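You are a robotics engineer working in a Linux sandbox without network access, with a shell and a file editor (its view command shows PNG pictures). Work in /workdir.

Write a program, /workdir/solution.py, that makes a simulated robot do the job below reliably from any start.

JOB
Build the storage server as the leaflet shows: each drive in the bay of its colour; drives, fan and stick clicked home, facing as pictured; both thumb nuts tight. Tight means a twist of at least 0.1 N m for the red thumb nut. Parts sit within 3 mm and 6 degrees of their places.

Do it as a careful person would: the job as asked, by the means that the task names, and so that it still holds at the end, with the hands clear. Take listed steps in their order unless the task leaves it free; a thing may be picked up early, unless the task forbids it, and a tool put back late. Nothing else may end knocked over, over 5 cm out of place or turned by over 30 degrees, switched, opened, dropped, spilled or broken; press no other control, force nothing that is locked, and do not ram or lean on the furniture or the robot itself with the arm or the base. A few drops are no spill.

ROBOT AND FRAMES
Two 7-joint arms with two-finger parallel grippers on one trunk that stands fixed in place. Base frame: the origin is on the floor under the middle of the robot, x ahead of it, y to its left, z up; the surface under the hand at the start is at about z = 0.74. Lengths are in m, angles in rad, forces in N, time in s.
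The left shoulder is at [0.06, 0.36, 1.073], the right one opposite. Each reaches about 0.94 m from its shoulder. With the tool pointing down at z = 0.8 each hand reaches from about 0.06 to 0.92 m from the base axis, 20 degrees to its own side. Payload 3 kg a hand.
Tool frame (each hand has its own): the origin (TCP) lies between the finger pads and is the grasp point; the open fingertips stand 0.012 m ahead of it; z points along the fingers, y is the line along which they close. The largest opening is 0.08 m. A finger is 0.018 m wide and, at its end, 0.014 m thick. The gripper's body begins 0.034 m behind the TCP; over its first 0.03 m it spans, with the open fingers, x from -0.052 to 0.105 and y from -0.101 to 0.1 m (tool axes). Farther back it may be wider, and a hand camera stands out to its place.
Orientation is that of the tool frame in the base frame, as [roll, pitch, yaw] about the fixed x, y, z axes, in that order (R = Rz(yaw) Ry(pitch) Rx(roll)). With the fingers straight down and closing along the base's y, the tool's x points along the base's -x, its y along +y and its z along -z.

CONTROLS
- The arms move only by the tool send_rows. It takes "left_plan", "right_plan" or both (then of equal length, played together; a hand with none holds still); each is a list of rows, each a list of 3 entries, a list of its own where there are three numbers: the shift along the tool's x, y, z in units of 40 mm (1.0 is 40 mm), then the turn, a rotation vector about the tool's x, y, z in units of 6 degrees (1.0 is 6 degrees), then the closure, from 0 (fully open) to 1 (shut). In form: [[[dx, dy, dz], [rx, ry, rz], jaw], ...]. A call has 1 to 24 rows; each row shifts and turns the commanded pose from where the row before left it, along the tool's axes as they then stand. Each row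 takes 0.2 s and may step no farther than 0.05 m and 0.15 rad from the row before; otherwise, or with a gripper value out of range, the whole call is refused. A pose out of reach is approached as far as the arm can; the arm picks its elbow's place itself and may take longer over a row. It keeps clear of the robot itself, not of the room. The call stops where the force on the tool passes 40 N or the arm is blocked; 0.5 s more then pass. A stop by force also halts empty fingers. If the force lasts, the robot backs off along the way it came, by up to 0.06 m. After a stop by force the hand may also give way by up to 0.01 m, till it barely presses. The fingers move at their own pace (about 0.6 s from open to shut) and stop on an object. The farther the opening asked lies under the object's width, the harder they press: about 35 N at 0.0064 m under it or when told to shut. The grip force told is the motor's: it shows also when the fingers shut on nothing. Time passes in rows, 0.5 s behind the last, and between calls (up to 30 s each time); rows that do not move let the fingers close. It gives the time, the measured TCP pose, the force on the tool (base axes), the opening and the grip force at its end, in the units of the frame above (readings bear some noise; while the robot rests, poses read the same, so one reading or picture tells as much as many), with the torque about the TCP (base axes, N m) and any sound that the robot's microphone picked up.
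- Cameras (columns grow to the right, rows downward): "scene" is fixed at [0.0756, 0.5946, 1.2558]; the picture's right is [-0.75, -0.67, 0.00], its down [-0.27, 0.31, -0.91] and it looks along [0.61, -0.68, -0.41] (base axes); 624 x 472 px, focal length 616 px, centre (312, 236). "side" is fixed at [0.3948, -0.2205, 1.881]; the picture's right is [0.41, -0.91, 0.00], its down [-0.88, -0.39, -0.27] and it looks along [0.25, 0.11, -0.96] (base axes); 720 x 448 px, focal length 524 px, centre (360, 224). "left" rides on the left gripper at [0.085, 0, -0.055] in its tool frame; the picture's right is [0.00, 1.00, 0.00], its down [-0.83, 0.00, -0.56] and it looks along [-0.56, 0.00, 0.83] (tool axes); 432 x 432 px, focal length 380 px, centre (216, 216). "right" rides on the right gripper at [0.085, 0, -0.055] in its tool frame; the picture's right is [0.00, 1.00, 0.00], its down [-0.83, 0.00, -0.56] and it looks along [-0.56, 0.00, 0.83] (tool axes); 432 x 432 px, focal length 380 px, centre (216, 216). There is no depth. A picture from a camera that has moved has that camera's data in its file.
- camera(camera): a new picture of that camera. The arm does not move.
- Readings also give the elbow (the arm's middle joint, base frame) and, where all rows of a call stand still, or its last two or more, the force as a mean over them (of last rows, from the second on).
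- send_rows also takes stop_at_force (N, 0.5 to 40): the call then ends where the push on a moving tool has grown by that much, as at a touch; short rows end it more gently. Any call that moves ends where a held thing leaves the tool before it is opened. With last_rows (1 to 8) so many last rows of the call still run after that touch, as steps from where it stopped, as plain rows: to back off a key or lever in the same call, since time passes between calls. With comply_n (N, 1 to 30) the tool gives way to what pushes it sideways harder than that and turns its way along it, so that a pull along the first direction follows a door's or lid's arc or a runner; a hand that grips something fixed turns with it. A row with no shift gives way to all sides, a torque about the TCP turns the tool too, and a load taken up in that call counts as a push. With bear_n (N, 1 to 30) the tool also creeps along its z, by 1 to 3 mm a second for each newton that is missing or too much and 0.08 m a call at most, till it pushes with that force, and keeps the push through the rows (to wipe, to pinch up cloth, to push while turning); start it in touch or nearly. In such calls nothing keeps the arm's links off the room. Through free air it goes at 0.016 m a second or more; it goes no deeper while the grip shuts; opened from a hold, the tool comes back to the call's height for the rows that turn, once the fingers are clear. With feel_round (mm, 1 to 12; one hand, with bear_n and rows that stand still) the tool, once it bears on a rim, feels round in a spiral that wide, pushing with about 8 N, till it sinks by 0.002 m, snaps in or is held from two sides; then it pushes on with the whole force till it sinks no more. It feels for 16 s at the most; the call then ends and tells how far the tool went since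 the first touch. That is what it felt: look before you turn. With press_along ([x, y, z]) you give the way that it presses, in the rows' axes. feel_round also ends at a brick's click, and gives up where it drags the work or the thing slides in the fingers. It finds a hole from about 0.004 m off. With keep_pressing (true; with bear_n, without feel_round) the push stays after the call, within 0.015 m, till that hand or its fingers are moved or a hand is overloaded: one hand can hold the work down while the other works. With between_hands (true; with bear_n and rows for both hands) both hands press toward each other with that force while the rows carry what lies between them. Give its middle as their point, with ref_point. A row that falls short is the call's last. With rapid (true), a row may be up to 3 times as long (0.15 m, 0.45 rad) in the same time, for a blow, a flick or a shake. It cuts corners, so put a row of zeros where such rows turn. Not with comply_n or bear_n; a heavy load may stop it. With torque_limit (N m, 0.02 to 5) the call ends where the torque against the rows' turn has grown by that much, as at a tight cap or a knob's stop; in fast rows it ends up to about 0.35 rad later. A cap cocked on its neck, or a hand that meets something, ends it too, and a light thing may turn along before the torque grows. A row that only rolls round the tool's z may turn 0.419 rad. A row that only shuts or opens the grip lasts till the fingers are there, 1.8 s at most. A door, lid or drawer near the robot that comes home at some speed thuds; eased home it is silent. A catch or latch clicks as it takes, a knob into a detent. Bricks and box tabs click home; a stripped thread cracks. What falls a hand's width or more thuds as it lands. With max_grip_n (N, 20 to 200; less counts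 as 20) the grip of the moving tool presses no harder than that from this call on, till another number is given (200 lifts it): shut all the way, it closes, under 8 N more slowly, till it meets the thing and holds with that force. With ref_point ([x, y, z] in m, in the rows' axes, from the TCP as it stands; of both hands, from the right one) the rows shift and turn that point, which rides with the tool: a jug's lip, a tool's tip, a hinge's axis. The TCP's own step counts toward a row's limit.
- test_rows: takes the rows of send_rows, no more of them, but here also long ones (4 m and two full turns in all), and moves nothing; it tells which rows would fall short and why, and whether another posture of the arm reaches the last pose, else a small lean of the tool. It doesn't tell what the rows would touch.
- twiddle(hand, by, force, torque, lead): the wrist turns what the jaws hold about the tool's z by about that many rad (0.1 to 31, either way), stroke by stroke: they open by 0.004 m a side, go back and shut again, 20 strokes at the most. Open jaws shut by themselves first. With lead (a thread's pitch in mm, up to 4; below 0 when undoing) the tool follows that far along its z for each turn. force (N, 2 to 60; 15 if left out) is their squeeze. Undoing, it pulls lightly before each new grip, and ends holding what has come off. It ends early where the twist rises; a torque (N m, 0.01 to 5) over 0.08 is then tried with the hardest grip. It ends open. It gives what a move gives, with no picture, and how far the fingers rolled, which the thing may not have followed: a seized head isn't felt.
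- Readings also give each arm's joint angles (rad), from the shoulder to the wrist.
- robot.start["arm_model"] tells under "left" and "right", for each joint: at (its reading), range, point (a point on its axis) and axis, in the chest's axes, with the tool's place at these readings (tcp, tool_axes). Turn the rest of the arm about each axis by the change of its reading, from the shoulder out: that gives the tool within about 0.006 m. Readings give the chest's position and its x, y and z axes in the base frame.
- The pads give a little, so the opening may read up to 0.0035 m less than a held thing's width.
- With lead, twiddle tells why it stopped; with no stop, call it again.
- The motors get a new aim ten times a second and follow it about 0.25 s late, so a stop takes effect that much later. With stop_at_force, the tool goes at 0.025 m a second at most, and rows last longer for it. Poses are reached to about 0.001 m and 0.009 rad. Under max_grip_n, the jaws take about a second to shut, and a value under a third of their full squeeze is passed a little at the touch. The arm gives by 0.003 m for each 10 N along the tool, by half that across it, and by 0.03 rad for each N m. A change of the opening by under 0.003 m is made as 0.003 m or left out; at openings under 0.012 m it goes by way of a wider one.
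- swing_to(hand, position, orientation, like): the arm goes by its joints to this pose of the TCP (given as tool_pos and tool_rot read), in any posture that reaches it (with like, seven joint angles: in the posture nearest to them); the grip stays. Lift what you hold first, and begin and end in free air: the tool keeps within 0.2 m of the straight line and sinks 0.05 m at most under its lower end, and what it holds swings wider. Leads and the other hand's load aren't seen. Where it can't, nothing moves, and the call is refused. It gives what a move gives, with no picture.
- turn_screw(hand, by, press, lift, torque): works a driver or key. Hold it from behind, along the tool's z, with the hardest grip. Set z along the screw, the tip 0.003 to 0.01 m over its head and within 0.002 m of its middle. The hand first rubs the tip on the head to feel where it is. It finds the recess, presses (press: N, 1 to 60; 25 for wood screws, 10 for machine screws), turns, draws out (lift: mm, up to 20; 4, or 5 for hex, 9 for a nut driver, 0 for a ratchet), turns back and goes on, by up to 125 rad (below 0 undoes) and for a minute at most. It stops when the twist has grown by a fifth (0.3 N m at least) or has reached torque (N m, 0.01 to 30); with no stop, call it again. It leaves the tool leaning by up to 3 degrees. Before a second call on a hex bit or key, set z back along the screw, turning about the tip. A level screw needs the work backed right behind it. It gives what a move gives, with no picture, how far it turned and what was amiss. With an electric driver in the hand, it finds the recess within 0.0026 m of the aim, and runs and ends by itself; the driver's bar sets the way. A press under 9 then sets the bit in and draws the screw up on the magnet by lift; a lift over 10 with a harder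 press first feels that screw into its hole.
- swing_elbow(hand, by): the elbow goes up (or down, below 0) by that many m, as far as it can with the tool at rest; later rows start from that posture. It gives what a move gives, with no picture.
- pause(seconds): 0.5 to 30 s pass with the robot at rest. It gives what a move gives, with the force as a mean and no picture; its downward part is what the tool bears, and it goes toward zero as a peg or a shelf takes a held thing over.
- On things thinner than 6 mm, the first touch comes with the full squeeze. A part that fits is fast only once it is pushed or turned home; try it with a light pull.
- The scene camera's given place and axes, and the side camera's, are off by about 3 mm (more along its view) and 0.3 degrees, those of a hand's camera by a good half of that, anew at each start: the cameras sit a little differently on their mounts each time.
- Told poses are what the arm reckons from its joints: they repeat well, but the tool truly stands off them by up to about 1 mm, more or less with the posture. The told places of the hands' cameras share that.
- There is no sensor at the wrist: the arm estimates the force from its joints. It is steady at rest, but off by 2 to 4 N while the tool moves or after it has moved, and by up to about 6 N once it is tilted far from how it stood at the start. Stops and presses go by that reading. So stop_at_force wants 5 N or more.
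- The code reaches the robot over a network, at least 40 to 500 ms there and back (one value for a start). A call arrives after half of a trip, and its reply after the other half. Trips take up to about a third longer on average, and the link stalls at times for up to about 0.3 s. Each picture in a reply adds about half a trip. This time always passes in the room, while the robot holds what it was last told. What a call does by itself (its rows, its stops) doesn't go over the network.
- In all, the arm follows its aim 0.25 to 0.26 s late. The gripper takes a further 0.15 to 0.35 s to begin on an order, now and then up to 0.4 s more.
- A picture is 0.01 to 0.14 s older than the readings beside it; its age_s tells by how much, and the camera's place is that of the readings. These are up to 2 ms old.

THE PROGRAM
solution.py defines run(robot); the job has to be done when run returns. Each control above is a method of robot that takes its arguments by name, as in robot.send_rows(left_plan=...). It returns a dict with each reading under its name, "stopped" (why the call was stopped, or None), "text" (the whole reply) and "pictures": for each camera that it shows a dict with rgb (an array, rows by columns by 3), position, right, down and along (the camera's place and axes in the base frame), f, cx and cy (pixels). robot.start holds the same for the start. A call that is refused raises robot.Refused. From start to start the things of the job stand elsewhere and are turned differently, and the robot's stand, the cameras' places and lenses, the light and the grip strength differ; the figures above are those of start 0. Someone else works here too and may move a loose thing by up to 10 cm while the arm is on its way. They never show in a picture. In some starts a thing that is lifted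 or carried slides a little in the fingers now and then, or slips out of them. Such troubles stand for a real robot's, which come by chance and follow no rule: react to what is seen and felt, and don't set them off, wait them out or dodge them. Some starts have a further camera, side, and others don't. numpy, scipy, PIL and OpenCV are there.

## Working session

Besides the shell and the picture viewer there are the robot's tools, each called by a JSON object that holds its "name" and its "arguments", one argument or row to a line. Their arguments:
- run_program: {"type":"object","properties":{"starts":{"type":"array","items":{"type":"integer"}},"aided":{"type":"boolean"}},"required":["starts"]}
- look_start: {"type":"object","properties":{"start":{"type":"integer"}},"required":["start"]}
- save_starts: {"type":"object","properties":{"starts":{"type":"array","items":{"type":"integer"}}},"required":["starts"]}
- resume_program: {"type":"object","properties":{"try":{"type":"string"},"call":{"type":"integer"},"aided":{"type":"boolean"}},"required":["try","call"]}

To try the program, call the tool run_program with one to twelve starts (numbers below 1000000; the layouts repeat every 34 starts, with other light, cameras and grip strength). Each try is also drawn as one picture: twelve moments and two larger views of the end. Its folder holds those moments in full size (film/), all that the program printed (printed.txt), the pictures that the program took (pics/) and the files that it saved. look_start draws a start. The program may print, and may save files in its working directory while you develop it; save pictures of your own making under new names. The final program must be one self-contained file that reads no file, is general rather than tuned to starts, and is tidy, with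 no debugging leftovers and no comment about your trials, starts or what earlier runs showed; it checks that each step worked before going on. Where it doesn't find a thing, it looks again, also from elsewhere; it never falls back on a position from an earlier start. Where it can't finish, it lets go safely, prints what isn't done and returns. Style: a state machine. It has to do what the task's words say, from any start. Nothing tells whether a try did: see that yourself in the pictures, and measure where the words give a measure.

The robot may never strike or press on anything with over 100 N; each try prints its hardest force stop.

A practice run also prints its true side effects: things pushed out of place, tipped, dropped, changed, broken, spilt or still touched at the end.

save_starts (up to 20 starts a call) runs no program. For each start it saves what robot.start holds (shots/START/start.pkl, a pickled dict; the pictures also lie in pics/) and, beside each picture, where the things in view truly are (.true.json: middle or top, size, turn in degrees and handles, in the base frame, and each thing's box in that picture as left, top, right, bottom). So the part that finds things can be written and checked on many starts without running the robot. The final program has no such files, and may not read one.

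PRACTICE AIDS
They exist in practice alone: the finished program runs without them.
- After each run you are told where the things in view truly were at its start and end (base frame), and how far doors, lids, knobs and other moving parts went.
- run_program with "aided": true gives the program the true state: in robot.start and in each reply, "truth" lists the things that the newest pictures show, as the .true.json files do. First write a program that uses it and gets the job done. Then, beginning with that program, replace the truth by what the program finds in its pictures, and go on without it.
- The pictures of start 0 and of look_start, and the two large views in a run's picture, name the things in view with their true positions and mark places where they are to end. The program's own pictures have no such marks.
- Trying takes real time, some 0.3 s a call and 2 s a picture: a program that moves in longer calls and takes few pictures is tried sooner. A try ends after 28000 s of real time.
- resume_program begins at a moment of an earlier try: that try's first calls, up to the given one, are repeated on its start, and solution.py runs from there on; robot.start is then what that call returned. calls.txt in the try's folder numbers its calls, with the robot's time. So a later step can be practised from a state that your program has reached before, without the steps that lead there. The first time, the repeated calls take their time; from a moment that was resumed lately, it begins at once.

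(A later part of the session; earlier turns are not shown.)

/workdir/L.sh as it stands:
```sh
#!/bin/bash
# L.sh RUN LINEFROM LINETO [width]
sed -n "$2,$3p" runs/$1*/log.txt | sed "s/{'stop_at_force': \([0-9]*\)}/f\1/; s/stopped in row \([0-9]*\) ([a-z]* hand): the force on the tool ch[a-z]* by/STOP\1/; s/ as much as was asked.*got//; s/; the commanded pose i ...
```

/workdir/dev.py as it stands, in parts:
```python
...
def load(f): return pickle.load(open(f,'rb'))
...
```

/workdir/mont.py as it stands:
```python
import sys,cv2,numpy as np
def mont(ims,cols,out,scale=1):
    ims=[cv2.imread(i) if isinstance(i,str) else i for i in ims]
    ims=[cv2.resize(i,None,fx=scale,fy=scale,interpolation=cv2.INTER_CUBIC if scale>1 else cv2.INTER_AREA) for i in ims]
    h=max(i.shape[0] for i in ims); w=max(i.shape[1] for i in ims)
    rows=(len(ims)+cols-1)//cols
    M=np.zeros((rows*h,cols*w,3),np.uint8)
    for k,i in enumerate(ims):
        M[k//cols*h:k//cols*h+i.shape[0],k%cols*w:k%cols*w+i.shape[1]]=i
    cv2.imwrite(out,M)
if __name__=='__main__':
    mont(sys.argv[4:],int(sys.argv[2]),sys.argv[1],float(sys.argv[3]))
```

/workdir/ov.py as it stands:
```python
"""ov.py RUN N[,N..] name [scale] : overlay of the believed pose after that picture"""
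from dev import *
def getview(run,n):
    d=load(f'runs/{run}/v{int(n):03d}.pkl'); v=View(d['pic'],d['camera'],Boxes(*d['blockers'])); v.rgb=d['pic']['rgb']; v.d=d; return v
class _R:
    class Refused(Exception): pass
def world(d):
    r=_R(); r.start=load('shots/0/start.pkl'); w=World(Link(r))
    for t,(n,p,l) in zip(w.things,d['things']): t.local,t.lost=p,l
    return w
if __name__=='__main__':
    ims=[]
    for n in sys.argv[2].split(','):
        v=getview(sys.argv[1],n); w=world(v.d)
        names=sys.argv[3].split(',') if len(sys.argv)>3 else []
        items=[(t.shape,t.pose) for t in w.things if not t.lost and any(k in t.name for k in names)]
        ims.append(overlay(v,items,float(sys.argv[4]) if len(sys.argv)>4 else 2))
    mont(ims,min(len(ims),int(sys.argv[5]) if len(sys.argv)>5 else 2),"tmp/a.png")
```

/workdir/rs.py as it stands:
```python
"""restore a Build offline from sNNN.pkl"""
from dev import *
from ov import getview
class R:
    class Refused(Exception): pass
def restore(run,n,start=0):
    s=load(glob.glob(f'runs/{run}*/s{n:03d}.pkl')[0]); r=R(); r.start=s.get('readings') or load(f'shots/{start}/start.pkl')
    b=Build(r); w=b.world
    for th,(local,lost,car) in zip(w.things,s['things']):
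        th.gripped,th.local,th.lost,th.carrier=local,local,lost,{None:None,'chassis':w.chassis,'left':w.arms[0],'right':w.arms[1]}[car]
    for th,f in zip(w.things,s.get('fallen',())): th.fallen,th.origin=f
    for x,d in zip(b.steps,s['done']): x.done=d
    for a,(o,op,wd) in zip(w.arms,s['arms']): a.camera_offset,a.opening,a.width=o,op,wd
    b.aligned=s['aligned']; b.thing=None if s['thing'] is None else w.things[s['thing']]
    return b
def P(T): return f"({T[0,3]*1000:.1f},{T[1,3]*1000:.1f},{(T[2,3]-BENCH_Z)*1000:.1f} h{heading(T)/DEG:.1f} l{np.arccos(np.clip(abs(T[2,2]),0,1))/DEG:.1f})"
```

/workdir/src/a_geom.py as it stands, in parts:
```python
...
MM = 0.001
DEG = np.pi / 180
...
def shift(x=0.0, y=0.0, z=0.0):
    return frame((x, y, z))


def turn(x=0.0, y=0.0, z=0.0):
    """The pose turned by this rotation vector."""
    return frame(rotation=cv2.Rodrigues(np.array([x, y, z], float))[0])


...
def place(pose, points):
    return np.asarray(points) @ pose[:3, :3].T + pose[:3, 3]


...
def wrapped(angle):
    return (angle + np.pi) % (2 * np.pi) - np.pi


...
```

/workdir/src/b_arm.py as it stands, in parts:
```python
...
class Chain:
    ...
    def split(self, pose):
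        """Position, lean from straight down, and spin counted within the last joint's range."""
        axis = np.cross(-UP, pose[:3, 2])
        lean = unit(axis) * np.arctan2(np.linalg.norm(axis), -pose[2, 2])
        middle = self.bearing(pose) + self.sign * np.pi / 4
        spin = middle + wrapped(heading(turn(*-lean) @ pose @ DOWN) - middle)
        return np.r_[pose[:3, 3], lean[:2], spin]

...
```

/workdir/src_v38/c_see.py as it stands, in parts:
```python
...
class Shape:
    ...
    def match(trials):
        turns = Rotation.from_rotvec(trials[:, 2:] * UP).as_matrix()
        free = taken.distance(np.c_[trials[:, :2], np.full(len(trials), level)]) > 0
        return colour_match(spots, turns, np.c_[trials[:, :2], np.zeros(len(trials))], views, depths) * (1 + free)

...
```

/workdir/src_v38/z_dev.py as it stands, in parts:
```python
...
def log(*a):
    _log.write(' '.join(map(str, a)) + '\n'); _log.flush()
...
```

```bash
cd /workdir && cat tg.py | head -20; cat t62.py | head -30; cat > t63.py <<'EOF'
"""t63.py GLOB: chassis refine errors against truth by state"""
from dev import *
import re,collections
S=collections.defaultdict(list)
for d in sorted(glob.glob(sys.argv[1])):
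    st=None;n=None;k=0
    for l in open(d+'/log.txt'):
        m=re.match(r'([A-Z_]+) (.*)',l)
        if m and m[1]!='TROUBLE': st=m[1]+' '+(m[2].split() or [''])[-1];k=0
        m=re.match(r'\s+#(\d+) picture',l)
        if m: n=int(m[1])
        m=re.match(r'\s+refine chassis ([\d.]+) +\(([-\d.]+),([-\d.]+),([-\d.]+) h([-\d.]+)',l)
        if m:
            v=load(f'{d}/v{n:03d}.pkl'); t=[t for t in v['truth'] or [] if t['name']=='server chassis']
            if not t: continue
            t=t[0]; sh,x,y,z,h=map(float,m.groups()); c=place(shift(x*MM,y*MM)@turn(z=h*DEG),[0,-0.01415,0])[:2]
            k+=1; S[st,k].append([sh,*(c-t['centre'][:2])*1000,z,wrapped((h-t['yaw'])*DEG)/DEG])
for k,a in sorted(S.items()):
    a=np.array(a); print(k,len(a),'share',np.percentile(a[:,0],[0,10,50]),'mean',a[:,1:].mean(0),'sd',a[:,1:].std(0),'max',np.abs(a[:,1:]-a[:,1:].mean(0)).max(0))
EOF
python t63.py 'runs/039*'
```

```text
"""tg.py RUN name N,N,.. : tumbled search"""
from rs import *
from ov import world
def truth_of(views,name):
    key=name.split()
    for v in views:
        for t in v.d['truth']:
            if key[-1] in t['name'] and (key[-1]!='drive' or key[0] in t['name']): return t
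if __name__=='__main__':
    run,name=sys.argv[1:3]; views=[getview(run,n) for n in sys.argv[3].split(',')]; w=world(views[0].d); th=next(t for t in w.things if t.name==name)
    others=w.opaques(th); depths=[v.open_depth(others) for v in views]; tr=truth_of(views,name); print(tr['centre'],tr['tilt'])
    for rep in range(int(sys.argv[4]) if len(sys.argv)>4 else 2):
        t=time.time(); G=tumbled_guesses(th.shape,views,depths,[(t.shape,t.pose) for t in w.known([th])],others); out=[]
        for g in G:
            p,m=best_fit(th.shape,[g],views,others,depths,False,True); out.append(f"{np.linalg.norm(th.shape.middle(p)[:3,3]-tr['centre'])*1000:.0f}mm t{np.arccos(p[2,2])/DEG:.0f} {m:.2f}")
        print(out,f"{time.time()-t:.0f}s")
import glob,re,sys
for f in sorted(glob.glob(f'runs/{sys.argv[1]}_*/log.txt')):
    L=open(f).read().split('\n')
    for i,l in enumerate(L):
        if l.startswith('INSERT side panel'):
            j=max(k for k in range(i) if L[k].startswith('   plan side panel')); seg=L[j:i]
            g=[re.findall(r'-?[\d.]+',x.split(' d')[1])[:6] for x in seg if 'gauge side' in x]
            c=[re.findall(r'-?[\d.]+',x.split(' d')[1])[5] for x in seg if 'refine chassis' in x]
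            m=re.search(r'seat (\w).*tool\(([^)]*)\) goal\(([\d.]+),',L[j]); 
            nxt=[x.split()[0] for x in L[i+1:i+22] if x[:1].isupper()][:3]
            ins=[re.search(r'p\[ *[-\d.]+ +[-\d.]+ +([-\d.]+)',x).group(1)+('!' if 'stopped' in x else '') for x in L[i+1:i+4] if 'p[' in x]
            print(f[5:8],f.split('start')[1][:-8].ljust(4),m.group(1),m.group(2).split()[1:],m.group(3)[:3],'yaw',[x[5] for x in g],'roll',[x[3] for x in g],'ch',c,ins,'' if nxt==['TAMP','CHECK','CHOOSE'] else nxt)
('CARRY drive', 1) 48 share [0.57 0.61 0.72] mean [-0.25 -0.41  0.78  0.05] sd [0.97 0.79 0.39 0.3 ] max [2.1  1.86 0.88 0.65]
('CARRY drive', 2) 48 share [0.54 0.6  0.69] mean [-0.2  -0.38  0.91  0.05] sd [0.93 0.8  0.37 0.29] max [1.95 1.84 0.81 0.65]
('CARRY fan', 1) 19 share [0.45 0.49 0.65] mean [-0.43 -0.28  0.72  0.1 ] sd [0.52 0.68 0.45 0.36] max [1.18 1.59 1.12 0.7 ]
('CARRY fan', 2) 19 share [0.46 0.49 0.62] mean [-0.4  -0.38  0.72  0.11] sd [0.5  0.69 0.45 0.37] max [1.25 1.59 0.98 0.71]
('CARRY filter', 1) 11 share [0.5  0.52 0.57] mean [-0.31 -0.83  1.02  0.13] sd [1.01 0.75 0.59 0.31] max [1.97 1.28 0.98 0.53]
('CARRY filter', 2) 11 share [0.48 0.51 0.59] mean [-0.38 -0.8   0.98  0.1 ] sd [1.05 0.72 0.47 0.31] max [1.83 1.28 0.92 0.6 ]
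('CARRY nut', 1) 22 share [0.02 0.23 0.52] mean [ 0.69 -2.17  0.88 -0.29] sd [2.99 8.54 1.31 1.93] max [12.56 38.93  4.72  8.71]
('CARRY nut', 2) 22 share [0.01 0.2  0.42] mean [ 0.74 -2.36  0.57 -0.32] sd [2.94 8.64 1.03 1.93] max [12.11 39.24  3.67  8.68]
('CARRY panel', 1) 23 share [0.45 0.48 0.53] mean [-0.32 -0.37  0.77  0.18] sd [0.73 0.42 0.4  0.28] max [1.47 1.16 0.83 0.52]
('CARRY panel', 2) 23 share [0.49 0.52 0.58] mean [-0.33 -0.06  0.68  0.14] sd [0.59 0.43 0.47 0.27] max [1.18 1.25 1.02 0.56]
('CARRY stick', 1) 10 share [0. 0. 0.] mean [ 0.05 -0.67  0.79  0.04] sd [0.99 1.11 0.4  0.25] max [2.23 3.12 0.81 0.36]
('CARRY stick', 2) 10 share [0. 0. 0.] mean [-0.12 -0.72  0.6   0.06] sd [0.69 1.09 0.29 0.27] max [1.43 3.08 0.5  0.44]
('CHECK drive', 1) 48 share [0.54 0.6  0.66] mean [-0.18 -0.41  0.78  0.08] sd [0.85 0.75 0.44 0.31] max [1.73 1.94 1.18 0.58]
('CHECK fan', 1) 16 share [0.59 0.6  0.67] mean [-0.42 -0.12  0.68  0.18] sd [0.62 0.35 0.4  0.27] max [1.27 0.89 0.88 0.52]
('CHECK filter', 1) 11 share [0.41 0.46 0.57] mean [-0.11 -0.78  0.93  0.07] sd [0.87 0.67 0.31 0.3 ] max [1.6  1.41 0.47 0.57]
('CHECK lid', 1) 11 share [0. 0. 0.] mean [ 1.23 -3.94  0.26 -0.65] sd [ 3.77 11.73  0.15  2.65] max [11.72 37.06  0.34  8.35]
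('CHECK nut', 1) 20 share [0.   0.   0.33] mean [ 0.61 -2.29  1.   -0.32] sd [2.61 9.06 0.67 2.07] max [10.64 39.26  1.9   8.89]
('CHECK panel', 1) 24 share [0.42 0.43 0.49] mean [-0.2  -0.29  0.71  0.14] sd [0.73 0.64 0.5  0.26] max [1.55 2.09 0.91 0.56]
('CHECK stick', 1) 11 share [0.47 0.48 0.63] mean [-0.14 -0.19  2.48  0.21] sd [1.18 1.55 1.82 0.41] max [2.22 3.65 3.72 0.81]
```

```bash
cd /workdir && ./L.sh 039_start1083 600 642 150; echo;  ./L.sh 039_start1080 505 517 150; ./L.sh 039_start1083 250 265 150
```

```text
 #360 t1195 r 6 f10 p[697. -420.9 13.3] F[0.3 -0.9 1.8] gap30.9/0 
 #361 t1197 r 2 p[697.1 -421. 13.3] F[0.4 -0.8 1.8] gap17.4/18 
 #362 t1199 r 8 f25 p[696.8 -421. 24.8] F[-0.1 0. -0.8] gap17.4/19 
CARRY thumb nut
 #363 t1205 r 24 p[750.1 -214.6 72.4] F[-0.2 0.6 -0.2] gap17.4/18 
 #364 t1210 r 24 p[689.2 -43.2 163. ] F[0. 0. 0.3] gap17.4/18 
 #365 t1213 r 10 p[610.5 35.2 171.8] F[-0.1 0.4 -0.4] gap17.4/18 
 gauge thumb nut 0.52 (610.7,34.1,158.5 h-88.3 l0.0) d[0.3 0.1 0. ][0.3 -0.8 -0. ]
 refine chassis 0.35 (616.2,-82.2,5.6 h-88.6 l0.3) d[0.9 1.7 4.7][0. 0.1 -0.5]
 #367 t1215 r 3 f8 p[613.6 34.6 169.6] F[0.3 0.9 0.1] gap17.4/19 
 gauge thumb nut 0.51 (613.4,34.1,156.6 h-88.4 l0.0) d[0.1 0.1 0. ][-0.1 -0.1 0. ]
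 refine chassis 0.66 (616.6,-82.8,2.1 h-88.7 l0.4) d[0.6 0.3 -3.5][0. 0. -0.1]
INSERT thumb nut
 #369 t1219 r 13 f9 p[613.3 34.5 157.2] F[-0.3 -0.7 1. ] gap17.4/18 STOP12
SCREW thumb nut
 #370 t1239 r twiddle {'by': 20, 'force': 15, 'torque': 0.2, 'lead': 0.8} p[611.8 35.9 153.7] F[-1.5 -0.1 0.6] gap4.2/26 heard: thud | fingers rolled:
 #371 t1241 r 7 p[612.8 36. 187.6] F[0.4 0.3 -0.4] gap30.3/0 
CHECK thumb nut
 refine chassis 0.0 (616.6,-82.8,1.0 h-88.7 l0.4) d[0. -0. -1.1][0. 0. 0.]
 locate thumb nut False [0.04, 0.0, 0.0, 0.0, 0.0, 0.0, 0.0, 0.0, 0.0, 0.0, 0.0, 0.0, 0.0, 0.0, 0.0, 0.0, 0.0, 0.0, 0.0, 0.0, 0.0, 0.0, 0.0, 0.0, 0.0,
TROUBLE the thumb nut is not home
RECOVER thumb nut
CHOOSE 
SURVEY 
 #373 t1247 r 20 p[449.9 -501. 379. ] F[-0.3 0.6 -0.3] gap30.3/0 
 #374 t1248 r swing_to {'position': [0.4499, -0.501, 1.119], 'orientation': [3.14, 0.0, -3.141], 'like': [-0.3482005624515381, -0.44156167933516566, -
 #375 t1254 l 24 p[511.8 404.7 399.5] F[3. 1.1 -2.3] gap80.1/0 
 #376 t1257 l 14 p[547.4 349.2 410.6] F[2.5 2.3 -1.7] gap80.1/0 
 #378 t1260 l 9 p[547.3 90. 410. ] F[2.7 1.2 -2. ] gap80.1/0 
 #380 t1266 l 24 p[485.6 349.8 390.4] F[2.7 0.8 -1. ] gap80.1/0 
 #381 t1270 l 14 p[450.4 501.6 378.6] F[0.9 -0.2 0.6] gap80.1/0 
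 #382 t1275 r 24 p[512.7 -279.4 399.8] F[0.2 -1.1 -2.1] gap79.5/0 
 #383 t1279 r 14 p[548.5 -150.6 412.5] F[-0.6 -0.5 -0.7] gap79.5/0 
 #385 t1281 r 8 p[578.4 -364.7 410.1] F[-1. 0. -2.2] gap79.5/0 
 locate thumb nut True [0.03, 0.8, 0.69, 0.66, 0.61, 0.59, 0.57, 0.65, 0.66, 0.64, 0.58, 0.54, 0.54, 0.64, 0.77, 0.0, 0.0, 0.0, 0.0, 0.0, 0.0, 0.0, 0.
CHOOSE 

 #310 t908 l 2 p[615.5 -149.4 169.8] F[-0.6 1.6 1. ] gap17.4/21 
 gauge thumb nut 0.51 (616.8,-148.5,156.7 h-91.0 l0.0) d[0.2 -0. 0.1][0. 0.8 0. ]
 refine chassis 0.38 (619.0,-29.3,2.1 h-90.5 l0.2) d[-2.3 0.5 1.7][0. -0.1 0.2]
 #312 t910 l 3 f8 p[616.2 -147.4 164.2] F[-0.5 1.4 1.5] gap17.4/20 
 gauge thumb nut 0.48 (617.3,-146.0,151.6 h-90.2 l0.0) d[-0.3 0. 0.1][-0. 0.3 0. ]
 refine chassis 0.43 (619.0,-30.2,-3.1 h-90.5 l0.2) d[0.9 -0. -5.1][0. 0.1 -0. ]
INSERT thumb nut
 #314 t912 l 14 f9 p[616.7 -148.4 156.7] F[-1. 0.6 1.4] gap17.4/21 STOP11
 #315 t919 l 2 {'bear_n': 8, 'feel_round': 5} p[614.7 -150.1 153.5] F[0.6 -0.4 0.2] gap17.4/21 the left tool went since the first touch: [-0.0019, -0.
TROUBLE the thumb nut did not reach its place
RECOVER thumb nut
 #143 t430 l 2 p[857.1 158.3 188.5] F[1.1 1.8 -1.9] gap79.5/0 
 locate fan True [0.92] (886.8,129.6,12.7 h111.8 l89.9) d[-0.7 -0.4 0.6][-0.1 0.4 -0.2]
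 #145 t437 l 13 f10 p[857.7 157.9 64.5] F[2. -0.1 0.6] gap79.5/0 
 locate fan True [0.78] (888.0,129.0,12.6 h11.8 l89.9) d[-0.1 0.3 -1.3][-0.1 0.3 0.1]
 #147 t439 l 4 f8 p[857.2 154.8 44.4] F[3. 0.4 -0.1] gap79.5/0 
 #148 t443 l 14 f5 p[858.3 153.7 38.4] F[1.6 1. 1.8] gap79.5/0 STOP13
 #149 t447 l 18 f34 p[863.3 160. 38.1] F[-1.6 -0.4 16.4] gap79.5/0 
 #150 t451 l 17 f34 p[866.9 160.6 38.2] F[2.8 -0.4 2. ] gap79.2/0 stopped in row 17 (left hand): the force on the tool passed its limit at 40 N (the r
 #151 t456 l 18 f34 p[867.5 162.7 38.1] F[-4. 3. 19.1] gap79.5/0 
 #152 t459 l 16 f34 p[869.4 163.6 38.1] F[0.1 -0.6 3.9] gap79.2/0 stopped in row 16 (left hand): the force on the tool passed its limit at 41 N (the r
 #153 t461 l 2 p[869.7 163.5 38.5] F[-1. 0.2 5.5] gap72.9/1 
 #154 t463 l 2 p[869.7 163.5 38.6] F[1.3 0.7 0.1] gap79.5/0 
TROUBLE the left hand missed the fan
RECOVER fan
```

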